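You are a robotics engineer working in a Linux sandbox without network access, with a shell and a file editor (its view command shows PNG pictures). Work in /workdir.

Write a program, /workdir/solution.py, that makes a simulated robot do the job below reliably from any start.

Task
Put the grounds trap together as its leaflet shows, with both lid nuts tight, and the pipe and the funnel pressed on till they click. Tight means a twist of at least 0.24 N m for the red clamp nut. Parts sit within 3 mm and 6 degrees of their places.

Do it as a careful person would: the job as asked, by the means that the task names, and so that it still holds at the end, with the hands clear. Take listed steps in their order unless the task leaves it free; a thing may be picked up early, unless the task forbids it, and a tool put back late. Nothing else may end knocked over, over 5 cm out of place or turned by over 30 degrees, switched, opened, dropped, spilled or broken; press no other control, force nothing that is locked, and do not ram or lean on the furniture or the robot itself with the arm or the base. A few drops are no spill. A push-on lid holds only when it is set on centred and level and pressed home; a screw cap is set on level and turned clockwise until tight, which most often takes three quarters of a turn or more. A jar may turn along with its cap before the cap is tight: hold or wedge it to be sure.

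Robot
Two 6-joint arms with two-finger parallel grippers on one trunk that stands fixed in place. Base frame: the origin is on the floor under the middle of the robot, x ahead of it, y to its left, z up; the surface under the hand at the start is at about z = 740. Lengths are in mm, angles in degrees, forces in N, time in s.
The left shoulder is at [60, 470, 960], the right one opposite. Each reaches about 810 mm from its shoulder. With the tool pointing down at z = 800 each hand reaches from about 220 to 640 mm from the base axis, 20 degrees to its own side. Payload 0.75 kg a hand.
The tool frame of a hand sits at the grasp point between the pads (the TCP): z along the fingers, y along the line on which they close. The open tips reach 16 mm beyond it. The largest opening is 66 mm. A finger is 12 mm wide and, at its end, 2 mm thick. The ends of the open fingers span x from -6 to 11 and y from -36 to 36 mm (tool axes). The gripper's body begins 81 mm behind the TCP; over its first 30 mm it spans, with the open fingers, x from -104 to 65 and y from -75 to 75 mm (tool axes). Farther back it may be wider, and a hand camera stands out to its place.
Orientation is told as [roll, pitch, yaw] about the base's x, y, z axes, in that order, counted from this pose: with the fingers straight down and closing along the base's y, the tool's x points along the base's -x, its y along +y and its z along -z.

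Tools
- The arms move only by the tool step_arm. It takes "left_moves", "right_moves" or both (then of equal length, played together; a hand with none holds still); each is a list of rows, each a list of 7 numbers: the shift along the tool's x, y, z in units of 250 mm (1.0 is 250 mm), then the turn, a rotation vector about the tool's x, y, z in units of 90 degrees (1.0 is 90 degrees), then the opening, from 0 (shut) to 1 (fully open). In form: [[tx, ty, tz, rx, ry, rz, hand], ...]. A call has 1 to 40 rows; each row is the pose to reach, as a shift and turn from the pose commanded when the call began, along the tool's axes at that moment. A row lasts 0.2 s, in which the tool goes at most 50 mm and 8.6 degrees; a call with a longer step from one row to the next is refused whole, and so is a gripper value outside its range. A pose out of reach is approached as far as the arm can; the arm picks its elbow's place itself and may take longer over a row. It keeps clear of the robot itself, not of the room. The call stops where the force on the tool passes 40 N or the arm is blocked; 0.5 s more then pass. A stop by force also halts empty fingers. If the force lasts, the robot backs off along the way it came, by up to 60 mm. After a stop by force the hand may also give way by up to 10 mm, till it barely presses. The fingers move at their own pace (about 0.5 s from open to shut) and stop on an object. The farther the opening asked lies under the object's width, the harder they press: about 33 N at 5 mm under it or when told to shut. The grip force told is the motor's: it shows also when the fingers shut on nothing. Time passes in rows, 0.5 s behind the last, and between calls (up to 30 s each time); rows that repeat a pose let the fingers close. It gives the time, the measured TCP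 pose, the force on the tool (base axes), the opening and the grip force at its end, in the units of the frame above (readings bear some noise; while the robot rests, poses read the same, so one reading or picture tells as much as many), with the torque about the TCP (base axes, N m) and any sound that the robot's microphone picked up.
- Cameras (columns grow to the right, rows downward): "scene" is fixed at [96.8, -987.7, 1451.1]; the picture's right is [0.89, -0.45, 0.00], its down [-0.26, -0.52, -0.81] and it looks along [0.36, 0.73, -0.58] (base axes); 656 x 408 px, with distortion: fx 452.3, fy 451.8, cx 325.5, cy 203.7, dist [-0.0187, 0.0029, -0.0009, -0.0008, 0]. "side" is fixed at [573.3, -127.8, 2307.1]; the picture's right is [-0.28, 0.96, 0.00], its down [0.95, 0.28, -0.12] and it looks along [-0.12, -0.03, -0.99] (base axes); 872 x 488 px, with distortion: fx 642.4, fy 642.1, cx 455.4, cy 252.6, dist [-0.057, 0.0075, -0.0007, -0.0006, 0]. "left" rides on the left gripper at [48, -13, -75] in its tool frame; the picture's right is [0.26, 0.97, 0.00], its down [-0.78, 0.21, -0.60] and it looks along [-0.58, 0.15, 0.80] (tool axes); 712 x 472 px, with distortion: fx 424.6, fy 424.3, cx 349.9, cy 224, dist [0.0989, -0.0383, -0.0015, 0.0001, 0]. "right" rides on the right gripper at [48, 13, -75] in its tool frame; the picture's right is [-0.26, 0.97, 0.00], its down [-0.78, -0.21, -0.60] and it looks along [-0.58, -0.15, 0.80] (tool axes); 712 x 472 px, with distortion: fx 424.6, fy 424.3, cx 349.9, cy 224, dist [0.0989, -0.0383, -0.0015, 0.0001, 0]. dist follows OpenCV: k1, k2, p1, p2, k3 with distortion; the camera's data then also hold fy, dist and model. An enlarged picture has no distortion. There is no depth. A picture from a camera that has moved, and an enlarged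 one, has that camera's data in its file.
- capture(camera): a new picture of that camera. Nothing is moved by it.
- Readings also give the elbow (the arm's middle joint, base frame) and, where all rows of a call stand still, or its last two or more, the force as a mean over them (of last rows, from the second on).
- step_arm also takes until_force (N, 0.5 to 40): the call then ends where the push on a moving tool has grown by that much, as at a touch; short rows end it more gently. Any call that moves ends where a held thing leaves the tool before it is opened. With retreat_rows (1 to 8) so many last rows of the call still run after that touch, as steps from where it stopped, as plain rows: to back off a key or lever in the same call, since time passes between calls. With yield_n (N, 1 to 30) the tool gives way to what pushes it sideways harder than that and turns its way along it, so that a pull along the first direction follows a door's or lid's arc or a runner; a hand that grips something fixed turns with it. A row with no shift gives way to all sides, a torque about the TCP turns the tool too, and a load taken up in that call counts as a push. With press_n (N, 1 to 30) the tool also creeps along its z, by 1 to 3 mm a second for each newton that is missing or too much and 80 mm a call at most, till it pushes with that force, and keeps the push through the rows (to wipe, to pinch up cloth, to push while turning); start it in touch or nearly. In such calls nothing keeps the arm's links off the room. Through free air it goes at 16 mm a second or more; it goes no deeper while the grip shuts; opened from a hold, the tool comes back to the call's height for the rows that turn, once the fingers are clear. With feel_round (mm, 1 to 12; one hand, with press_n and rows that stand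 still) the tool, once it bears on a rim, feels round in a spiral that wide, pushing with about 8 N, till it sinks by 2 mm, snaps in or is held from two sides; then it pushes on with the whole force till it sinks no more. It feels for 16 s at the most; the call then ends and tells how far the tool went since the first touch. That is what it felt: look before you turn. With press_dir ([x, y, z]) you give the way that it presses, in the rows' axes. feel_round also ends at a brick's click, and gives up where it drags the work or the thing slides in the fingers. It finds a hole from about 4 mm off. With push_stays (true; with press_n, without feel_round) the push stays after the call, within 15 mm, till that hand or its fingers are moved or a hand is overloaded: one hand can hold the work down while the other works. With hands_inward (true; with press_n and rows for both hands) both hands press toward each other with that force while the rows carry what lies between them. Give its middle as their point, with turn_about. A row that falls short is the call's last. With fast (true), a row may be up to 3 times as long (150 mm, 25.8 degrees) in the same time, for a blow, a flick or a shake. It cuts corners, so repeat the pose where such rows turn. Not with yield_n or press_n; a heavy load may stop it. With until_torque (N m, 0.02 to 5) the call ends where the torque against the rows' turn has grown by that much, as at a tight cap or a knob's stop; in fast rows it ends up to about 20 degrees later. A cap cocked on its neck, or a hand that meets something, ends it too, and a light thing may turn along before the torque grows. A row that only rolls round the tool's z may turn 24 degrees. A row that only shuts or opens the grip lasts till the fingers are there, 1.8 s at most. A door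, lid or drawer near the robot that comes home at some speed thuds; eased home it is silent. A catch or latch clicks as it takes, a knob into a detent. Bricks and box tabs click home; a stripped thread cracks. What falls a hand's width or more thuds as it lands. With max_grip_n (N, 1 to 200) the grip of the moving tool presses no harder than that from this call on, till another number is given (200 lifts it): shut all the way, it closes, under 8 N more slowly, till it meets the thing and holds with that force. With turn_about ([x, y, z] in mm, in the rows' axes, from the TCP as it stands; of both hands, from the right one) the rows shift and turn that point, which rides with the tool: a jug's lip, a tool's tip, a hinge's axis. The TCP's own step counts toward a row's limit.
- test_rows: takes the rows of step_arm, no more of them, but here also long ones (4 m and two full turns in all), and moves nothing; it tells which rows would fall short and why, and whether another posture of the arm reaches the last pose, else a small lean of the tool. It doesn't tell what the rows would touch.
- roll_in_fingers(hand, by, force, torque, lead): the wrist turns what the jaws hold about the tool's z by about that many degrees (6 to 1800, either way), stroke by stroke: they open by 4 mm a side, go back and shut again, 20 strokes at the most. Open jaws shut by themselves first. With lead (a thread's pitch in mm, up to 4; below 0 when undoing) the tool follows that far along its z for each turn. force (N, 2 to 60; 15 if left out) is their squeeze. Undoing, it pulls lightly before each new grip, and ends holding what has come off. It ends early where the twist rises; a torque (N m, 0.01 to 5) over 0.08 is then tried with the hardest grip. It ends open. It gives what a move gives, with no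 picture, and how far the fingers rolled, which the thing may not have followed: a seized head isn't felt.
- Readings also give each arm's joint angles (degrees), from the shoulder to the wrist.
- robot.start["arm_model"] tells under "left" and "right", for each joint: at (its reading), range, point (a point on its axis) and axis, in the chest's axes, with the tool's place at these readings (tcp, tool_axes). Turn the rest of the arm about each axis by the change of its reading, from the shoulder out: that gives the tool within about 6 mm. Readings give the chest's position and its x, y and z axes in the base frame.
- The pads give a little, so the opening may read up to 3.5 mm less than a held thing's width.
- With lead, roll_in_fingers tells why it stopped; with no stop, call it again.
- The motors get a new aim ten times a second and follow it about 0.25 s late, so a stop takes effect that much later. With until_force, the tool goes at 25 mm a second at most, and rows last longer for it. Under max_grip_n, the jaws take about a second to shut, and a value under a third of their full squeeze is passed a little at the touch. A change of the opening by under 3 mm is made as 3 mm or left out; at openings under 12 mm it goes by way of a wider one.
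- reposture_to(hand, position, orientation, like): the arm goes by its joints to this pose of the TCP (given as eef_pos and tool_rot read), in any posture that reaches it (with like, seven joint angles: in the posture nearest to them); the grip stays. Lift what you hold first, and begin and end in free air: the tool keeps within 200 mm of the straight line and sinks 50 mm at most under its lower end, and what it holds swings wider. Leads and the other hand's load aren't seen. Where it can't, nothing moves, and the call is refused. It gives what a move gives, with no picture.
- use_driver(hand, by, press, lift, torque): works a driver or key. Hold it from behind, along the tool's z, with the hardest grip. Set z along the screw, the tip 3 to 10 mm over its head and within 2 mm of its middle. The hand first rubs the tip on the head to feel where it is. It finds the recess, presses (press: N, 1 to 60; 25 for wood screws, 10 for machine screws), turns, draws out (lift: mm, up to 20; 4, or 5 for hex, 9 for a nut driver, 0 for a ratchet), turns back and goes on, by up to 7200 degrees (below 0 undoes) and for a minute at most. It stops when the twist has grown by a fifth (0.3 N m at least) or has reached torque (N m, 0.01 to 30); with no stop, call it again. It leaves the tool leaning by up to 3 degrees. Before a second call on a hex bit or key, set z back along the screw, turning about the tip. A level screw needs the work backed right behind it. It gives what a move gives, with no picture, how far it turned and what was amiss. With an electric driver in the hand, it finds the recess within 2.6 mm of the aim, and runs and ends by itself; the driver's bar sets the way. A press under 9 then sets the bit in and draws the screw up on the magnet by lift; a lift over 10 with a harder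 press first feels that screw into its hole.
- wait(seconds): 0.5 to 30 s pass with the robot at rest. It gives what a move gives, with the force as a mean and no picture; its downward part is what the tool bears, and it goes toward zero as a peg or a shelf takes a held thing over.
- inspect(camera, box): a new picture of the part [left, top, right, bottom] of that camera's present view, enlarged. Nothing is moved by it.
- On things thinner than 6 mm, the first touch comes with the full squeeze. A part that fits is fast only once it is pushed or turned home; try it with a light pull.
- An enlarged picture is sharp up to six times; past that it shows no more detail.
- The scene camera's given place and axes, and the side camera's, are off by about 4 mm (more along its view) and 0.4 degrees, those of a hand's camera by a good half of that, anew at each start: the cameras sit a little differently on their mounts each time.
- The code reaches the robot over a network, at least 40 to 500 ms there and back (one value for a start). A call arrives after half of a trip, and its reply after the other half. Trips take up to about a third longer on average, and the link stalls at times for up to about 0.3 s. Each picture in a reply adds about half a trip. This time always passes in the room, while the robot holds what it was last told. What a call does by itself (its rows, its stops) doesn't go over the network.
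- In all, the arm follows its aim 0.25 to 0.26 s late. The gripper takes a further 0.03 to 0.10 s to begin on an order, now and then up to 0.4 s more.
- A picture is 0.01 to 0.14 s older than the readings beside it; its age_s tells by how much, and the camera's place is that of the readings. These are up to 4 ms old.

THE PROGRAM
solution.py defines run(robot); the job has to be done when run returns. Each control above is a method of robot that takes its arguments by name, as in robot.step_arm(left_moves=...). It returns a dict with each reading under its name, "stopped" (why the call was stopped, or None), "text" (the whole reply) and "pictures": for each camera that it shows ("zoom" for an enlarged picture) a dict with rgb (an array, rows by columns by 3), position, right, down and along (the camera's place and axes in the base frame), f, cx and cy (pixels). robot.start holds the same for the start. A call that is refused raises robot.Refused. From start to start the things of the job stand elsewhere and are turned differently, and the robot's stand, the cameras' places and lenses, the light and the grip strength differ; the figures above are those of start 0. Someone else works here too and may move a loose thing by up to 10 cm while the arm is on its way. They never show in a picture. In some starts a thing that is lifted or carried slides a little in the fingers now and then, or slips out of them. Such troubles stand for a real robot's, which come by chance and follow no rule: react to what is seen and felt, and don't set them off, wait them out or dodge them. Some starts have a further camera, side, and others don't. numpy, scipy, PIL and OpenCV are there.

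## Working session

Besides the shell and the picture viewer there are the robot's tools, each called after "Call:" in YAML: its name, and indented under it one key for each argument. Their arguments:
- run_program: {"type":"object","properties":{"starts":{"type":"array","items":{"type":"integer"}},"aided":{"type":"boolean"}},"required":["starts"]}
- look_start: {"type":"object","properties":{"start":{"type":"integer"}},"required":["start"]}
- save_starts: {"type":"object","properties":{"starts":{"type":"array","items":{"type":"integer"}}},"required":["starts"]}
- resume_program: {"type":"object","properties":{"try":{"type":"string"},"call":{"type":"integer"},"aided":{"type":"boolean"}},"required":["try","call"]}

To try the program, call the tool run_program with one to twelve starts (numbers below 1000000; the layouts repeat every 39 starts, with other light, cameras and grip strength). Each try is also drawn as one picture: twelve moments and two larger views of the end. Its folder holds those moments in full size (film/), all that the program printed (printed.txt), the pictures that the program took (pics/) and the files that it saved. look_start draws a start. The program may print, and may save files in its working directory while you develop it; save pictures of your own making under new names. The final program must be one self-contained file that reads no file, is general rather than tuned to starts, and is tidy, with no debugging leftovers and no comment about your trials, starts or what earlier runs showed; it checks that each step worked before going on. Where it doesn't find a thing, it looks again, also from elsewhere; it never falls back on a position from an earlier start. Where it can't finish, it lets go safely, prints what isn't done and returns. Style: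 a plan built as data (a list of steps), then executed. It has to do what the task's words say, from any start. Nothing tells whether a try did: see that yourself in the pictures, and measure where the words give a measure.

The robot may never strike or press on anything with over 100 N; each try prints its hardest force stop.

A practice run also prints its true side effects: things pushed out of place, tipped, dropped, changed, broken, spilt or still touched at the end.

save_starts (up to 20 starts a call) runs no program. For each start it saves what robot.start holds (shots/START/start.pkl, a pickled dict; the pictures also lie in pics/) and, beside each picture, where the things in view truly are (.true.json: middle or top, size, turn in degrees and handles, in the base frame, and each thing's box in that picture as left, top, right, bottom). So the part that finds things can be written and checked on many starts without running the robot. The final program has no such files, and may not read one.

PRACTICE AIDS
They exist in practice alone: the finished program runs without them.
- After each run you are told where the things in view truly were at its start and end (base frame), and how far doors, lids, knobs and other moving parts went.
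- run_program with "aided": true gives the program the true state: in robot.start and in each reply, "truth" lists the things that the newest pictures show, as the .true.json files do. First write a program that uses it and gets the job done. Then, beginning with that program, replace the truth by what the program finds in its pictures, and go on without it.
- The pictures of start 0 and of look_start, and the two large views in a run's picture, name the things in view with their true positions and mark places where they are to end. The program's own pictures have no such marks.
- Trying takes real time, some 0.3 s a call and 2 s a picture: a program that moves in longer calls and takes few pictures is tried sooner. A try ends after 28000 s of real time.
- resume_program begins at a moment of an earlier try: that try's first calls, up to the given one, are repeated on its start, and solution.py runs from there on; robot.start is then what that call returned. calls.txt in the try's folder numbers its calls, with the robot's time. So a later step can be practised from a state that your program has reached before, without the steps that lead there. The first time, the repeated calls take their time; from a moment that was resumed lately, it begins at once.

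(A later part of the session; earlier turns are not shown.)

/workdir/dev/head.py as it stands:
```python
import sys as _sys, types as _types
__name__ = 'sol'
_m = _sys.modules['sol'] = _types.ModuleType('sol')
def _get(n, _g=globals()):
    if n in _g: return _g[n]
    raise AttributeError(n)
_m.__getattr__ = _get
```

```bash
cd /workdir; ls; ls src dev; wc -l src/*.py; cat dev/fakeall.sh; cat dev/mk.sh
```

```text
dev
old
pics
runs
shots
solution.py
src
start0
v
dev:
ed.py
fake.py
fakeall.sh
fakecp.py
head.py
hook.py
joints.py
leaf.py
leaflets.pkl
lg.py
lib.py
lk.py
lt.py
mk.sh
plans.py
resid.py
sheet.py
strip.py
t_cal.py
t_cmd.py
t_line.py
truth.py
x_hand.py
x_leaf.py
x_nut.py
x_servo.py

src:
a_geom.py
b_shape.py
c_parts.py
d_vision.py
e_belief.py
f_kin.py
g_arm.py
h_cell.py
i_find.py
j_hand.py
k_tank.py
m_steps.py
    92 src/a_geom.py
   118 src/b_shape.py
   159 src/c_parts.py
   198 src/d_vision.py
   220 src/e_belief.py
    71 src/f_kin.py
   352 src/g_arm.py
   378 src/h_cell.py
   173 src/i_find.py
   256 src/j_hand.py
   196 src/k_tank.py
   432 src/m_steps.py
  2645 total
#!/bin/bash
cd /workdir; export OMP_NUM_THREADS=1 OPENBLAS_NUM_THREADS=1
L=${@:-$(seq 0 38)}
echo $L | xargs -n1 -P2 python3 dev/fake.py 2>&1 | sort -n
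#!/bin/bash
# usage: mk.sh            -> final solution.py
#        mk.sh extra.py.. -> dev build with hooks
cd /workdir
if [ $# -eq 0 ]; then python3 dev/strip.py; else cat dev/head.py src/*.py dev/hook.py "$@" > solution.py; fi
python3 -c "import ast;ast.parse(open('solution.py').read())"
```

```bash
cd /workdir; cp -r src old/src_2300; dev/mk.sh /dev/null; (timeout 1500 dev/fakeall.sh > /tmp/fakeall.txt 2>&1 &) ; cat src/m_steps.py
```

```text
# ----------------------------------------------------------------------------------------------
# The steps of the job
# ----------------------------------------------------------------------------------------------

SLIP = np.array([1.5, 0.1, 1.5, 0.2, 2.0, 0.2])  # how far a part may have slid in the fingers
SNUG, TIGHT = 0.15, 0.35  # twists on a nut, N m


def find_tank(cell):
    for arm in cell.arms.values():
        cell.park(arm)
    search(cell, [cell.tank], doubt=30)


def viewpoints(cell, arm, part, distances):
    options = cell.vantages(arm, part.centre(), distances, (45, 60, 75))
    return [q for q in options if abs(q[3]) < 60 and arm.tool(q)[2, 3] > TABLE + 200]


def study(cell, arm, part, options):
    """View a part from three of the postures, which are to differ as much as they can."""
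    cell.park(arm.other)
    visited, views = [arm.parked], 0
    while views < 3 and len(visited) <= min(len(options), 7):
        visited.append(max(options, key=lambda q: min(norm((q - at) * (2, 2, 2, 1, 1, 0.5)) for at in visited)))
        cell.travel(arm, visited[-1])
        views += part in cell.look([arm.name], [part])
    if views < min(len(options) // 2, 3):
        raise Missing(part)


def calibrate(cell):
    """Learn each arm's errors from views of the tank, and of the lid as well if the tank stands far off."""
    for arm in cell.arms.values():
        options = viewpoints(cell, arm, cell.tank, (300, 370))
        if len(options) < 7:
            search(cell, [cell.lid], doubt=30)
            study(cell, arm, cell.lid, viewpoints(cell, arm, cell.lid, (300, 370)))
            options += viewpoints(cell, arm, cell.tank, range(440, 730, 70))
        study(cell, arm, cell.tank, options)


def find_parts(cell):
    search(cell, [part for part in cell.parts.values() if not part.known])


def find_leaflet(cell):
    """The leaflet stands somewhere behind the parts and faces the robot; if it isn't seen, all that room is shunned."""
    leaflet, places = cell.leaflet, itertools.product((70, 130, 190), range(-580, -360, 70), [0], (-104, -90, -76))
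    poses = [cell.bench @ flat(*place) for place in places]
    for y, arm in itertools.product((-490, -380, -600), reversed(cell.arms.values())):
        options = cell.vantages(arm, apply(cell.bench, (230, y, 130)), (560, 640), (45, 50))
        options = [q for q in options if (arm.tool(q) @ arm.mount)[:3, 2] @ cell.bench[:3, 0] > 0.4]
        if options:
            cell.park(arm.other)
            cell.travel(arm, min(options, key=lambda q: abs(q[3])))
            try_poses(cell, *cell.views([arm.name]), leaflet, poses, 25)
        if leaflet.known:
            break
    dbg('leaflet', leaflet.known, apply(leaflet.T, (0, 94, 0)), yaw_of(leaflet.T))
    unseen = fixture(cell.bench, (120, 400), (-780, -170), (0, 280))
    cell.fixtures['leaflet'] = Ghost(leaflet.shape, leaflet.T @ pose(-30 * Y)) if leaflet.known else unseen


def approach(cell, arm):
    """Carry the part in a hand over its seat; gives the tool's pose for any height of the part above it."""
    part = arm.held
    ways = [seat @ turn for seat in part.seats for turn in part.turns]
    poses = np.array([cell.seat(part, way) for way in ways]) @ inv(part.value)
    costs = tool_costs(cell, arm, part.opening, poses, part.entry + 15, cell.solids())
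    if np.isinf(costs.min()):
        raise Trouble(f'the {part.name} cannot be fitted in this grip')
    if 'nut' in part.name:
        costs += np.abs(arm.joints_for(poses)[0][:, 5] + ROLL_RANGE - 25)
    part.way = ways[costs.argmin()]

    def at(height):
        return shifted(cell.seat(part, part.way), Z * height) @ inv(part.value)
    cell.travel(arm, arm.joints_for(at(max(part.entry, RIM - part.seats[0][2, 3]) + 22))[0])
    return at


def bases(cell):
    """The parts that tell where the seats are."""
    return [cell.tank] + [cell.lid] * cell.lid.fitted


def look_at_seat(cell, part, margin):
    """Look at a part and its seat with both hands' cameras; gives the parts that were found."""
    part.refresh()
    around = np.vstack([part.corners(), part.corners(cell.seat(part, part.way))])
    found = cell.look(cell.arms, bases(cell) + [part], np.vstack([around - margin, around + margin]))
    if not found.keys() & bases(cell):
        cell.beliefs.loosen(cell.tank, 8 * NUDGE)
    return found


def line_up(cell, arm, at, anew):
    """Bring the part in a hand just over its seat, watched by both hands' cameras."""
    part, seated = arm.held, arm.joints_for(at(0))[0]
    sweep = [seated + np.eye(6)[5] * roll for roll in (range(0, 360, 60) if 'nut' in part.name else [0])]
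    watch = partial(cell.watch, arm.other, [part, bases(cell)[-1]], sweep)
    arm.move(at(part.entry + 8), step=12)
    watch(anew)
    cell.beliefs.loosen(part, SLIP * (1 + anew))
    cell.beliefs.loosen(cell.tank, NUDGE * (1 + anew))
    looks = 0
    for _ in range(6):
        part.refresh()
        before, found = at(part.entry), look_at_seat(cell, part, 20)
        seen = part in found and (part.round or arm.other.name in found[part])
        if not seen:
            cell.beliefs.loosen(part, 2.5 * SLIP)
        if not seen or len(found) == 1:
            watch(True)
            continue
        looks, change = looks + 1, np.abs(apply(before - at(part.entry), part.feet())).max()
        shift, turn = gap(at(part.entry + 5), arm.tool())
        dbg('lined up', 'change %.1f' % change, 'miss', shift, turn, 'doubt', cell.beliefs.doubt(part, bases(cell)[-1], part.T[:3, 3]).round(2).tolist())
        if norm(shift[:2]) > 2.5 or abs(shift[2]) > 2.5 or norm(turn) > 1:
            arm.move(at(part.entry + 5), step=5)
        if looks > 1 and change < 1:
            return
    if not found.keys() & bases(cell):
        raise Missing(cell.tank)
    raise Trouble(f'the {part.name} could not be seen over its seat')


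def height_over(arm, at):
    return gap(at(0), arm.tool())[0][2]


def lower(arm, at):
    """Lower the part in a hand till it bears on something; gives its height above its seat."""
    part = arm.held
    entered = arm.aim(at(part.entry - 1), part.feet())
    first = list(arm.q + np.outer(np.arange(1, 7) / 4, entered - arm.q))
    dbg('aimed', np.r_[gap(at(part.entry - 1), arm.tool(entered))])
    for height, step in ((part.entry - 16, 1.5), (7, 5)) if part.entry > 30 else ():
        if arm.feel(at(height), step, 10, first) or height_over(arm, at) > height + 4:
            return height_over(arm, at)
        first = []
    if part.name == 'basket':
        arm.move(at(5))
        arm.aim(at(0), part.feet())
    arm.feel(at(-4), 1.3, 8, first)
    return height_over(arm, at)


def settles(cell, arm, at):
    """Lower the part in a hand, feeling round if it bears on a rim; tells whether it has come to its seat."""
    part, arm.sounds = arm.held, ''
    height, slack = lower(arm, at), 6 if part.round else 3.5
    dbg('lowered', part.name, np.r_[gap(at(0), arm.tool())], 'F', arm.force, tru(cell, part))
    if height > slack and part.entry < 30:
        arm.feel_round(10)
        dbg('felt', part.name, np.r_[gap(at(0), arm.tool())], 'F', arm.force, txt(arm), tru(cell, part))
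    return height_over(arm, at) < slack


def on_stud(cell, part):
    """Whether the nut in a hand is seen to be over the end of its stud; None if it isn't seen."""
    cell.beliefs.loosen(part, SLIP)
    if part not in look_at_seat(cell, part, 20):
        return None
    off = gap(cell.seat(part, part.way), part.T)[0]
    dbg('nut seen', off)
    return bool(off[2] < part.entry - 2.3 and norm(off[:2]) < 3)


def catches(cell, arm, at):
    """Set the nut in a hand on its stud and give it a first turn; tells whether it has caught the thread."""
    part = arm.held
    lower(arm, at)
    dbg('lowered', part.name, np.r_[gap(at(0), arm.tool())], 'F', arm.force, tru(cell, part))
    if not on_stud(cell, part):
        arm.feel_round(10)
        dbg('felt', part.name, np.r_[gap(at(0), arm.tool())], 'F', arm.force, txt(arm), tru(cell, part))
        arm.resync()
        if on_stud(cell, part) is False:
            return False
    start, jammed = arm.q[5], arm.roll(ROLL_RANGE, press_n=4, until_torque=SNUG)
    dbg('first turn', '%.0f %.0f' % (start, arm.q[5]), arm.tool()[:3, 3] - at(0)[:3, 3], 'F', arm.force, arm.torque.round(2).tolist(), txt(arm), tru(cell, part))
    if jammed:
        arm.roll(max(start - 20, -ROLL_RANGE))
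    return not jammed


def seat_part(cell, part, goes_in):
    """Fetch a part and offer it to its seat till it goes in; gives the arm that still holds it."""
    arm = holder_of(cell, part) or fetch(cell, part)
    checkpoint(cell, 'holding ' + part.name)
    at = approach(cell, arm)
    for tries in range(5):
        line_up(cell, arm, at, tries > 0)
        if goes_in(cell, arm, at):
            return arm
        arm.ease()
        arm.follow(arm.path_to(shifted(arm.tool(), Z * (part.entry + 18 - height_over(arm, at))), 5), free=False)
        arm.resync()
    raise Trouble(f'the {part.name} does not go into its place')


def expect_seated(cell, part, slack=1.0):
    """Believe a part to be in its seat, give or take the play that it has there."""
    play, lean = 2.5 if part.name == 'basket' else 1, 1.5 if 'baffle' in part.name else 0.3
    seat = inv(cell.tank.locate()[0]) @ cell.seat(part, part.way)
    part.put(seat, slack * np.array([play, play, 0.5, lean, lean, play / 2]), cell.tank, part.middle)


def seen_in_seat(cell, arm, part):
    """Look for a part at its seat, if need be from elsewhere and with more leeway."""
    arm.grip(OPEN)
    for tries in range(4):
        expect_seated(cell, part, 1 if tries < 2 else 5)
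        if tries:
            cell.watch((arm, arm.other)[tries % 2], [part], anew=True)
        found = look_at_seat(cell, part, 40)
        if part in found and len(found) > 1:
            return True
    return False


def confirm(cell, arm, part):
    """Make sure by eye that a part sits in its place."""
    if not seen_in_seat(cell, arm, part):
        raise Missing(part, 'is not in its place')
    seat = cell.seat(part, part.way)
    off, turn = part.centre() - apply(seat, part.middle), gap(seat, part.T)[1]
    dbg('confirm', part.name, inv(seat)[:3, :3] @ off, turn, tru(cell, part))
    if norm(off[:2]) > (2.2 if part.name == 'basket' else 4) or off[2] > 2.2 or norm(turn[:2] if part.round else turn) > 4:
        raise Trouble(f'the {part.name} sits {norm(off):.1f} mm off its place')
    part.fitted = True


def set_in(cell, part):
    """Set a part into its place, where its own weight holds it."""
    arm = seat_part(cell, part, settles)
    release(arm)
    expect_seated(cell, part)
    draw_back(arm)
    confirm(cell, arm, part)


def press_with_tips(arm, part):
    """Set both fingertips into the mouth of a part and push it down."""
    draw_back(arm, 45)
    arm.grip(part.width - 20)
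    part.refresh()
    above = arm.tool()
    mouth = part.centre() + Z * part.middle[2]
    goal = pose(mouth, above[:3, :3]) @ pose((-8, 0, -15))
    arm.move(shifted(goal, Z * 5), tolerance=1)
    arm.feel(shifted(goal, -Z * 16), 1.5, 7)
    dbg('tips', np.r_[gap(goal, arm.tool())], arm.force, arm.opening)
    snapped = arm.push(32, 12)
    dbg('pushed', snapped, np.r_[gap(goal, arm.tool())], arm.force, arm.opening)
    arm.grip(part.width - 24)
    return snapped


def press_on(cell, part):
    """Press a part onto its spigot till it snaps; the pipe is turned end for end if it doesn't."""
    arm = seat_part(cell, part, settles)
    snapped = arm.push(34, 10)
    dbg('pushed in grip', snapped, tru(cell, part))
    release(arm)
    expect_seated(cell, part)
    snapped = snapped or press_with_tips(arm, part)
    draw_back(arm)
    dbg('pressed', snapped, tru(cell, part))
    if not snapped:
        if part.name == 'standpipe':
            part.seats = [pose((SPIGOT_X, 0, SPIGOT_FOOT)) @ part.stands[int(part.way[2, 2] > 0)]]
        raise Trouble(f'the {part.name} did not click')
    part.fitted = True


def straddle(cell, arm, part, across=0.0):
    """Set the open fingers round a nut on its stud, so far across the pads, with the wrist rolled all the way back."""
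    q = arm.joints_for(cell.seat(part, part.way) @ part.grips[0] @ pose(-2 * Z))[0]
    q[5], arm.asked = -ROLL_RANGE, part.opening
    goal = arm.tool(q) @ pose(-X * across)
    if not arm.in_step:
        arm.grip(part.opening)
        arm.resync()
    if norm(gap(goal, arm.tool())[0]) > 20:
        cell.park(arm.other)
        cell.travel(arm, arm.joints_for(backed(goal, STANDOFF))[0])
        arm.move(backed(goal, 30), tolerance=2.5)
    arm.roll(-ROLL_RANGE, max_grip_n=200)
    shift, turn = gap(goal, arm.tool())
    if norm(shift * (1, 1, 0.7)) > 2.2 or norm(turn[:2]) > 1.5:
        arm.move(goal, step=8, tolerance=1.2)
    dbg('straddle', shift, turn, np.r_[gap(goal, arm.tool())])


def wind(cell, arm, part):
    """Run a nut down its stud in a light grip, then tighten it slowly in a firm one; tells whether it got tight."""
    snug = False
    for _ in range(14):
        straddle(cell, arm, part, 2 * snug)
        arm.asked = 0
        if snug:
            stopped = arm.roll(arm.q[5] + 45, 1.2, max_grip_n=200, until_torque=TIGHT)
        else:
            stopped = arm.roll(ROLL_RANGE, 9.5, max_grip_n=14, until_torque=SNUG)
        dbg('stroke', 't%.0f' % arm.reply['time'], '%.0f' % arm.q[5], arm.opening, 'F', arm.force, arm.torque.round(2).tolist(), txt(arm), tru(cell, part))
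        if arm.opening < part.width - 7:
            raise Missing(part, 'is not on its stud')
        twisted = 'torque' in str(stopped)
        if snug and twisted:
            return True
        snug = twisted
    return False


def screw_on(cell, part):
    if part.holder is cell.tank:
        arm = list(cell.arms.values())[seat_costs(cell, part).min(1).argmin()]
    else:
        pair_nuts(cell, cell.tank.T)
        arm = seat_part(cell, part, catches)
        release(arm)
        expect_seated(cell, part)
        checkpoint(cell, 'nut on stud')
    tight = wind(cell, arm, part)
    arm.grip(part.opening)
    draw_back(arm)
    if not tight:
        raise Trouble(f'the {part.name} does not come tight')
    confirm(cell, arm, part)


def withdraw(cell):
    for arm in cell.arms.values():
        cell.park(arm)


PLAN = [
    ('find the tank', find_tank, None),
    ('calibrate the arms', calibrate, None),
    ('find the parts', find_parts, None),
    ('find the leaflet', find_leaflet, None),
    ('bring the tank within reach', bring_tank, None),
    ('press the standpipe on', press_on, 'standpipe'),
    ('slide the white baffle in', set_in, 'white baffle'),
    ('slide the orange baffle in', set_in, 'orange baffle'),
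    ('set the basket in', set_in, 'basket'),
    ('put the lid on', set_in, 'lid'),
    ('tighten the first nut', screw_on, 'first nut'),
    ('tighten the second nut', screw_on, 'second nut'),
    ('press the funnel on', press_on, 'funnel'),
    ('take the hands away', withdraw, None),
]


def free_hands(cell):
    """Take the empty hands out of whatever they are in."""
    for arm in cell.arms.values():
        if not arm.held:
            if arm.asked == 0:
                arm.grip(arm.opening + 16)
            if cell.hand_clearance(arm, arm.tool(), OPEN, cell.solids()) < 10:
                draw_back(arm)
        arm.resync()


def put_back(cell):
    for arm in cell.arms.values():
        if arm.held:
            put_down(cell, arm, arm.held.taken_from)


def find_again(cell, part):
    """Find a part that has gone missing: in its seat if it was last over the tank, else on the bench."""
    tank, last = cell.tank, part.centre()
    arm = min(cell.arms.values(), key=lambda arm: norm(arm.tool()[:3, 3] - last))
    if part is tank or room_for_tank(tank.T[None], last[None]) > 0 or not seen_in_seat(cell, arm, part):
        search(cell, [part], np.r_[last[:2], TABLE], 30 if cell.bench is None else 8)


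def recover(cell, trouble, tries):
    """Prepare for another try; if troubles go on, put down what is held and look the bench over."""
    free_hands(cell)
    cell.beliefs.loosen(cell.tank, 3 * NUDGE)
    if isinstance(trouble, Missing):
        find_again(cell, trouble.part)
    if cell.bench is not None:
        if tries == 3:
            put_back(cell)
            search(cell, loose_parts(cell))
        find_parts(cell)
        if np.isinf(job_costs(cell, cell.tank.T[None])[0]) or (tries > 1 and hemmed_parts(cell)):
            put_back(cell)
            bring_tank(cell)


def carry_out(cell, step, part):
    """Do one step, trying again after troubles; tells whether it got done."""
    trouble = None
    for tries in range(6):
        cell.whim = 3 * tries
        try:
            if trouble:
                recover(cell, trouble, tries)
            step(cell, *[cell.parts[part]] if part else [])
            return True
        except TROUBLES as problem:
            trouble = problem
            print(problem)
            dbg('TROUBLE', repr(problem), '' if isinstance(problem, Trouble) else _tb.format_exc())
    return False


def let_go(cell):
    """Put down what is held, and take the hands away, as far as that can be done."""
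    for action in (free_hands, put_back, free_hands, withdraw):
        with contextlib.suppress(*TROUBLES):
            action(cell)


def run(robot):
    cell = Cell(robot)
    for index, (_, step, part) in enumerate(PLAN):
        if not carry_out(cell, step, part):
            let_go(cell)
            print('Not done:', '; '.join(title for title, _, _ in PLAN[index:]))
            return
    print('The grounds trap is put together.')
```

```bash
cd /workdir; cat src/j_hand.py
```

```text
# ----------------------------------------------------------------------------------------------
# Picking and placing; a hold is an arm with one of a part's grips, and costs say how awkward it is
# ----------------------------------------------------------------------------------------------

STANDOFF, LIFT, MARGIN, REGRIP = 65.0, 40.0, 18.0, 8.0


def backed(T, distance):
    """A tool pose, or many, drawn back along the fingers."""
    return T @ pose(-Z * distance)


def reach_costs(arm, poses, lift):
    """How awkward each tool pose is to reach, to back off from and to lift from; infinite where it can't be."""
    costs, upright = np.full(poses.shape[:-2], np.inf), poses[..., 2, 2] < -0.38
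    some = poses[upright]
    spare = arm.joints_for(np.array([some, backed(some, STANDOFF), pose(Z * lift) @ some]))[1].min(0)
    lean = np.degrees(np.arccos(np.minimum(-some[:, 2, 2], 1)))
    costs[upright] = lean / 10 + np.select([spare > 0, spare > -18], [8 / (1 + np.abs(spare) / 8), 40 - spare], np.inf)
    return costs


def room_costs(cell, arm, opening, poses, solids):
    """How cramped the hand is at each tool pose, on its way there, and on its way up from there."""
    around = np.array([poses, backed(poses, 30), pose(Z * LIFT) @ poses])
    room = cell.hand_clearance(arm, around, opening, solids, table=False).reshape(around.shape[:-2]).min(0)
    lowest = poses[..., 2, 3] + (poses[..., 2, :3] @ arm.hand_points(opening).T).min(-1)
    return np.where((room < 2) | (lowest < TABLE - 2), np.inf, 40 / np.maximum(room, 2) + np.maximum(TABLE + 3 - lowest, 0))


def tool_costs(cell, arm, opening, poses, lift, solids):
    costs = reach_costs(arm, poses, lift)
    good = np.isfinite(costs)
    if good.any():
        costs[good] += room_costs(cell, arm, opening, poses[good], solids)
    return costs


def grip_costs(cell, part, T, lift=LIFT, solids=None):
    """The cost of each arm, grip and turn for a part at pose T."""
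    poses = T @ part.turns[None] @ part.grips[:, None]
    solids = cell.solids(part) if solids is None else solids
    return np.array([tool_costs(cell, arm, part.opening, poses, lift, solids) for arm in cell.arms.values()])


def rough_costs(cell, part, poses, lift=LIFT, seat=None):
    """The cost of each hold for a part at each of many poses, by reach and by the room at a seat in the tank."""
    holds, costs = part.turns[None, ::len(part.turns) // 12 or 1] @ part.grips[:, None], []
    for arm in cell.arms.values():
        room = np.zeros(holds.shape[:2])
        if seat is not None:
            key = arm.name, seat.tobytes()
            if key not in part.rooms:
                part.rooms[key] = room_costs(cell, arm, part.opening, cell.tank.T @ seat @ holds, [cell.tank])
            room = for_fitting(part, part.rooms[key].T).T
        each, good = np.full((len(poses), *room.shape), np.inf), np.isfinite(room)
        each[:, good] = reach_costs(arm, np.array(poses)[:, None] @ holds[good], lift) + room[good]
        costs.append(each.min(2))
    return np.stack(costs, 1)


def fitting_costs(cell, part, tanks):
    """The cost of each hold for fitting a part, with the tank at each of many poses."""
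    return np.min([rough_costs(cell, part, tanks @ seat, part.entry + 25, seat) for seat in part.seats], axis=0)


def for_fitting(part, costs):
    """A nut can only be turned in a grip along its axis."""
    if 'nut' in part.name:
        costs[..., 1:] = np.inf
    return costs


def seat_costs(cell, part):
    """The cost of each hold for fitting a part."""
    costs = [grip_costs(cell, part, cell.seat(part, seat), part.entry + 15).min(2) for seat in part.seats]
    return for_fitting(part, np.min(costs, axis=0))


def take(cell, part, onward):
    """Pick a part up so that it can go on; onward holds the later cost of each hold. Tells whether that worked."""
    part.refresh()
    costs = grip_costs(cell, part, part.T) + onward[..., None]
    if np.isinf(costs.min()):
        raise Trouble(f'no way to grip the {part.name}')
    side, grip, turn = np.unravel_index((costs + cell.whim * cell.dice.random(costs.shape)).argmin(), costs.shape)
    arm, hold = list(cell.arms.values())[side], part.turns[turn] @ part.grips[grip]
    planned, edge_on = part.T @ hold, 'baffle' in part.name
    arm.asked = OPEN
    if edge_on:
        cell.park(arm.other)
        cell.watch(arm, [part])
    else:
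        cell.travel(arm, arm.joints_for(backed(planned, STANDOFF))[0])
    if not part.holder:
        cell.beliefs.loosen(part, [2, 2, 0, 0, 0, 1])
    if part not in cell.look([arm.name], [part], part.corners() if edge_on else None):
        raise Missing(part)
    grasp = part.T @ hold
    if norm(gap(planned, grasp)[0]) > 15:
        return False
    if edge_on:
        cell.travel(arm, arm.joints_for(backed(grasp, STANDOFF))[0])
    arm.asked = part.opening
    arm.move(backed(grasp, 32), tolerance=2.5)
    arm.move(grasp, step=8, tolerance=1.2)
    arm.grip(0)
    dbg('grasp', part.name, arm.name, grip, turn, 'miss', np.r_[gap(grasp, arm.tool())], 'open', arm.opening, 'cost %.1f' % costs.min())
    if abs(arm.opening + 1 - part.width) > 4:
        arm.grip(part.opening)
        arm.move(backed(grasp, STANDOFF))
        raise Missing(part)
    off = inv(arm.tool()) @ grasp
    in_hand = pose(off[:3, 3] * (1, 0, 1), rot(Y * rotvec(off)[1])) @ inv(part.grips[grip])
    rise = LIFT + (part.entry if part.holder else 0)
    part.taken_from = part.taken_from if part.holder else part.T
    part.put(in_hand, [0.8, 0.4, 0.8, 0.6, 1.2, 0.6], holder=arm, pivot=part.grips[grip][:3, 3])
    arm.held = part
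    arm.move(shifted(arm.tool(), Z * rise), step=8)
    return True


def draw_back(arm, distance=STANDOFF):
    arm.follow(arm.path_to(backed(arm.tool(), distance), 8), free=False)
    arm.resync()


def release(arm):
    if norm(arm.force) > 5:
        arm.ease()
    arm.held.refresh()
    arm.grip(arm.held.opening)
    arm.held = None


def put_down(cell, arm, T):
    """Set the part in a hand down at T or a turn of it."""
    part = arm.held
    poses, hover = T @ part.turns @ inv(part.value), 28 if 'baffle' in part.name else 10
    goal = poses[tool_costs(cell, arm, part.opening, poses, LIFT, cell.solids()).argmin()]
    cell.travel(arm, arm.joints_for(shifted(goal, Z * LIFT))[0])
    arm.move(shifted(goal, Z * hover), step=10, tolerance=2.5)
    arm.feel(shifted(goal, -Z * 2), 1.5, 8)
    dbg('put down', arm.reply['stopped'] is not None, np.r_[gap(goal, arm.tool())], 'F', arm.force)
    placed = goal @ part.value
    release(arm)
    part.rest(shifted(placed, (part.T - placed)[:3, 3] * (1, 1, 0)), 2)
    draw_back(arm)


def room_for_tank(poses, points):
    """The distance of each point from the tank, as a filled box with its lugs, at each of the poses."""
    x, y = np.abs((points[:, :2] - poses[:, None, :2, 3]) @ poses[:, :2, :2]).transpose(2, 0, 1)
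    return np.minimum(*(np.hypot(np.maximum(x - length, 0), np.maximum(y - width, 0)) for length, width in ((140, 85), (172, 18))))


def free_spots(cell, part, way):
    """Poses in which a part could rest on the table, and how far each is from a way of the tank."""
    step = 25 if norm(part.high) < 60 else 35
    places = np.array([(x, y, TABLE) for x in range(225, 640, step) for y in range(-640, 720, step)], float)
    layings = part.layings(45 if part.high[0] < 100 else 20)
    spots = np.array([shifted(laying, place) for place in places[cell.on_bench(places)] for laying in layings])
    spots = spots[cell.on_bench(placed(spots, part.points), 12).all(1)]
    spots = spots[cell.clearance(placed(spots, part.points), cell.solids(part), table=False) > 20]
    room = np.full(len(spots), np.inf)
    for T in way:
        clear = room > MARGIN
        gaps = room_for_tank(T[None], placed(spots[clear], part.points).reshape(-1, 3))
        room[clear] = np.minimum(room[clear], gaps.reshape(-1, len(part.points)).min(1))
    return spots, room


def regripped(goal, costs):
    """What each hold costs on to goal, if the part may be set down and gripped anew at spots with these costs."""
    for _ in range(3 * bool(len(costs))):
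        goal = np.minimum(goal, (costs + (costs + goal).min((1, 2), keepdims=True)).min(0) + REGRIP)
    return goal


def stopover(cell, part, now, goal, way=()):
    """The spot on the table that is next on the best way from the holds of now to those of goal, and its costs.

    If the tank is to slide along a way, the part has to rest once where it is clear of that.
    """
    slid = cell.trap_at(way[-1]) if len(way) else []
    spots, room = free_spots(cell, part, way)
    clear = room > MARGIN + 6
    far = (np.linalg.norm(spots[:, :3, 3] - part.T[:3, 3], axis=1) / 200 + np.clip(7 - room / 12, 0, 5))[:, None, None]
    costs, checked = rough_costs(cell, part, spots) + 3.5, set()
    for _ in range(200 if clear.any() else 0):
        rest = (costs + regripped(goal, costs[clear])).min((1, 2))
        aside = (costs + rest[:, None, None])[clear].min(0) + REGRIP
        rest = np.where(clear, rest, (costs + regripped(aside, costs)).min((1, 2)))
        totals = (now + costs + far).min((1, 2)) + rest
        best = totals.argmin()
        if np.isinf(totals[best]):
            break
        if best in checked:
            return spots[best], costs[best]
        costs[best] = grip_costs(cell, part, spots[best], solids=cell.solids(part) + slid * int(clear[best])).min(2)
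        checked.add(best)
    return None


def pair_nuts(cell, tank):
    """Give each nut the stud on its own side, with the tank at a pose."""
    one, other = cell.parts['first nut'], cell.parts['second nut']
    sides = (one.centre() - other.centre())[1] * (tank @ (one.seats[0] - other.seats[0]))[1, 3]
    if sides < 0 and not one.holder and not other.holder:
        one.seats, other.seats = other.seats, one.seats


def holder_of(cell, part):
    return next((arm for arm in cell.arms.values() if arm.held is part), None)


def move_on(cell, part, goal, way=()):
    """Take a part to its next stopover; tells whether there is one."""
    stop = stopover(cell, part, grip_costs(cell, part, part.T).min(2), goal, way)
    dbg('stopover', part.name, part.centre(), stop and (apply(stop[0], part.middle), stop[0][:3, 2]))
    if stop and take(cell, part, stop[1]):
        put_down(cell, holder_of(cell, part), stop[0])
    return bool(stop)


def loose_parts(cell):
    return [part for part in cell.known() if part is not cell.tank and not part.holder and 'baffle' not in part.name]


def hemmed_parts(cell):
    """The loose parts that no hand could take even if the other loose ones were gone."""
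    loose = loose_parts(cell)
    return [part for part in loose if np.isinf(grip_costs(cell, part, part.T, solids=cell.solids(*loose)).min())]


def make_room(cell, part):
    """Move aside a loose part that lies close to another, as if the tank were to come there; tells if there was one."""
    here = [flat(*part.centre()[:2], TABLE, 90)]
    return any(other is not part and room_for_tank(np.array(here), apply(other.T, other.points)).min() == 0
               and move_on(cell, other, seat_costs(cell, other), here)
               for other in sorted(loose_parts(cell), key=lambda other: norm(other.centre() - part.centre())))


def fetch(cell, part):
    """Get a part into a hand that can fit it, setting it down on the way as often as that takes."""
    for _ in range(9):
        part.refresh()
        goal = seat_costs(cell, part)
        if np.isfinite(grip_costs(cell, part, part.T).min(2) + goal).any():
            if take(cell, part, goal):
                return holder_of(cell, part)
        elif part in hemmed_parts(cell) or not (move_on(cell, part, goal) or make_room(cell, part)):
            break
    raise Trouble(f'the {part.name} cannot be brought into a good grip')
```

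```bash
cd /workdir; grep -n TROUBLE runs/038_start92/dbg.txt | cut -c1-200; cut -c1-210 runs/038_start92/dbg.txt | grep -v -e '  try ' -e ' look ' -e straddle | grep -n -i -e standpipe -e tips -e pushed -e pressed -e TROUBLE -e 'lined' -e aimed | head -70
```

```text
102:[180] TROUBLE Trouble('the standpipe did not click') 
108:[195] TROUBLE Missing('the standpipe is not where it was') 
131:[252] TROUBLE Trouble('the standpipe did not click') 
21:[129] == checkpoint step (<function press_on at 0x7fba83d211c0>, 'standpipe') t=347 pics 32
22:[136] grasp standpipe left 12 47 miss [ 0.3 -0.2  0.2 -0.  -0.  -0.1] open 37.2 cost 17.8
23:[137] == checkpoint holding standpipe t=377 pics 33
24:[143] lined up change 2.8 miss [-1.3  0.   3.5] [ 0.6 -0.5 -0. ] doubt [0.5, 0.42, 0.54, 0.24, 0.24, 0.66]
25:[146] lined up change 0.2 miss [ 0.1 -0.7  1.8] [-0.4 -0.1  0.2] doubt [0.44, 0.37, 0.49, 0.19, 0.2, 0.66]
26:[148] aimed [ 0.2 -0.1 -0.1  0.1 -0.1  0.2]
27:[149] lowered standpipe [ 0.3  0.4 -1.8 -0.1  0.1  0.1] F [0.8 1.5 4. ] TRUE [99.3 -1.  79. ] yaw 173.0 tilt 180.0
28:[159] pushed in grip False TRUE [99.3 -1.  79. ] yaw 171.0 tilt 180.0
29:[168] tips [-1.7 -4.8 -7.  -1.1  0.6  0.4] [-2.  -0.6  1.2] 19.2
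30:[177] pushed False [ 0.1 -8.9 -5.1 -3.4 -0.2  0.1] [-0.9  0.4  0.6] 19.2
31:[180] pressed False TRUE [99.7  0.3 79. ] yaw 173.0 tilt 180.0
32:[180] TROUBLE Trouble('the standpipe did not click') 
33:[180] stopover standpipe [281.2  17.5 819.7] (array([330. , 585. , 759.5]), array([0., 1., 0.]))
34:[185] grasp standpipe left 12 0 miss [ 0.6 -0.3  1.6 -0.2 -0.1  0. ] open 37.2 cost 17.5
36:[195] TROUBLE Missing('the standpipe is not where it was') 
37:[208] grasp standpipe left 3 1 miss [-0.3 -0.4 -0.3 -0.1  0.2  0. ] open 37.4 cost 18.7
38:[209] == checkpoint holding standpipe t=536 pics 43
39:[215] lined up change 0.4 miss [-2.3 -2.2  4.7] [ 0.3 -0.3 -0.3] doubt [0.45, 0.41, 0.5, 0.25, 0.23, 0.66]
40:[218] lined up change 0.1 miss [-0.5 -0.2  1.3] [-0.1 -0.3 -0.1] doubt [0.39, 0.35, 0.46, 0.19, 0.19, 0.66]
41:[220] aimed [ 0.1  0.2 -0.2  0.2  0.  -0.1]
42:[221] lowered standpipe [ 0.5  0.1 -1.6 -0.2  0.   0.1] F [0.6 2.1 4.8] TRUE [99.7  0.3 79. ] yaw 128.0 tilt 180.0
43:[231] pushed in grip False TRUE [98.8 -0.1 79. ] yaw 129.0 tilt 180.0
44:[240] tips [-1.  -4.1 -6.8 -1.   0.2 -0. ] [0.4 0.6 0.8] 19.2
45:[249] pushed False [-0.  -8.3 -4.4 -3.2 -0.8 -0.9] [-0.7  2.   0.6] 19.2
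46:[252] pressed False TRUE [99.3  1.2 79. ] yaw 130.0 tilt 179.0
47:[252] TROUBLE Trouble('the standpipe did not click') 
48:[264] stopover standpipe [280.8  15.7 819.8] (array([330. , 585. , 759.5]), array([0., 1., 0.]))
49:[270] grasp standpipe left 3 0 miss [ 0.3 -0.2 -0.3 -0.2  0.1 -0.1] open 37.0 cost 16.3
51:[283] grasp standpipe left 12 1 miss [ 0.1  0.   0.3 -0.1  0.  -0.1] open 37.2 cost 17.5
52:[284] == checkpoint holding standpipe t=700 pics 56
53:[289] lined up change 0.5 miss [-0.4 -0.1  3. ] [ 0.3 -0.3 -0.2] doubt [0.45, 0.4, 0.47, 0.25, 0.23, 0.66]
54:[292] lined up change 0.1 miss [-0.8  1.2  0.9] [-0.1  0.1  0.1] doubt [0.4, 0.34, 0.43, 0.19, 0.18, 0.66]
55:[293] aimed [ 0.2 -0.4 -0.1  0.2 -0.   0.5]
56:[294] lowered standpipe [ 1.3  0.2 -0.2 -0.1  0.4  0.4] F [-0.5  1.8  2.6] TRUE [99.7  0.3 80. ] yaw -129.0 tilt 1.0
57:[299] pushed in grip True TRUE [98.8 -0.1 79. ] yaw -129.0 tilt 0.0
58:[302] pressed True TRUE [99.7  0.3 79. ] yaw -129.0 tilt 0.0
62:[317] lined up change 1.1 miss [0.6 0.4 3.4] [ 0.2 -0.4  0.1] doubt [0.33, 0.2, 0.39, 0.12, 0.12, 0.15]
63:[320] lined up change 0.1 miss [0.1 0.2 0.3] [ 0.  -0.2  0.1] doubt [0.25, 0.15, 0.3, 0.09, 0.09, 0.11]
64:[324] aimed [ 0.6 -1.   0.2  0.3  0.3 -0. ]
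70:[347] lined up change 5.4 miss [ 2.4 -3.   2.6] [ 3.6 -1.1 -0. ] doubt [0.25, 0.34, 0.42, 0.13, 0.15, 0.16]
71:[350] lined up change 0.3 miss [ 0.7 -0.4 -1.2] [0.  0.  0.2] doubt [0.19, 0.26, 0.33, 0.1, 0.11, 0.12]
72:[352] aimed [ 0.5 -0.8  0.3  0.6  0.2  0.1]
78:[374] lined up change 1.4 miss [-0.2 -1.5  2.7] [0.2 0.5 0.2] doubt [0.24, 0.44, 0.43, 0.13, 0.11, 0.11]
79:[377] lined up change 0.2 miss [ 0.5  1.  -1.3] [0.2 0.1 0.2] doubt [0.18, 0.34, 0.38, 0.1, 0.09, 0.08]
80:[381] aimed [ 1.  -0.5  0.3  0.3  0.3  0.1]
86:[411] lined up change 2.7 miss [-4.4 -3.2 -4.6] [ 0.3  0.4 -0.3] doubt [0.34, 0.35, 0.55, 0.13, 0.11, 0.12]
87:[414] lined up change 0.2 miss [ 1.9 -3.3 -0.4] [-0.2  0.7 -0. ] doubt [0.28, 0.29, 0.47, 0.11, 0.09, 0.09]
88:[420] aimed [-0.8 -0.3 -0.3  0.1  0.2  0. ]
94:[444] lined up change 1.1 miss [0.6 0.5 0.9] [-0.7  0.8 -0.4] doubt [0.26, 0.26, 0.25, 0.64, 0.49, 0.64]
95:[447] lined up change 0.2 miss [-2.3  0.1  1.2] [ 0.2 -0.2  0.3] doubt [0.2, 0.2, 0.2, 0.54, 0.37, 0.64]
96:[452] aimed [ 1.4 -0.4  0.  -0.1  0.  -0.2]
112:[501] lined up change 0.3 miss [-0.2  0.5  2.6] [ 0.6  0.3 -0.1] doubt [0.27, 0.38, 0.36, 0.53, 0.53, 0.64]
113:[504] lined up change 0.1 miss [ 0.1  1.4 -1.2] [-0.   0.1 -0.1] doubt [0.21, 0.29, 0.28, 0.39, 0.45, 0.64]
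114:[507] aimed [ 0.2 -0.5  0.1  0.1  0.3 -0.2]
130:[550] lined up change 0.6 miss [-0.3  3.6  2.6] [-3.1 -0.3 -0.2] doubt [0.22, 0.33, 0.28, 0.19, 0.25, 0.64]
131:[553] lined up change 0.2 miss [-0.6  1.1  0.5] [-0.1  0.3 -0. ] doubt [0.18, 0.27, 0.23, 0.14, 0.18, 0.64]
132:[555] aimed [ 0.1 -0.4  0.2  0.5  0.6 -0.2]
134:[562] pushed in grip True TRUE [-84.1  -0.2 160. ] yaw -88.0 tilt 0.0
135:[566] pressed True TRUE [-84.1  -0.2 160. ] yaw -88.0 tilt 0.0
```

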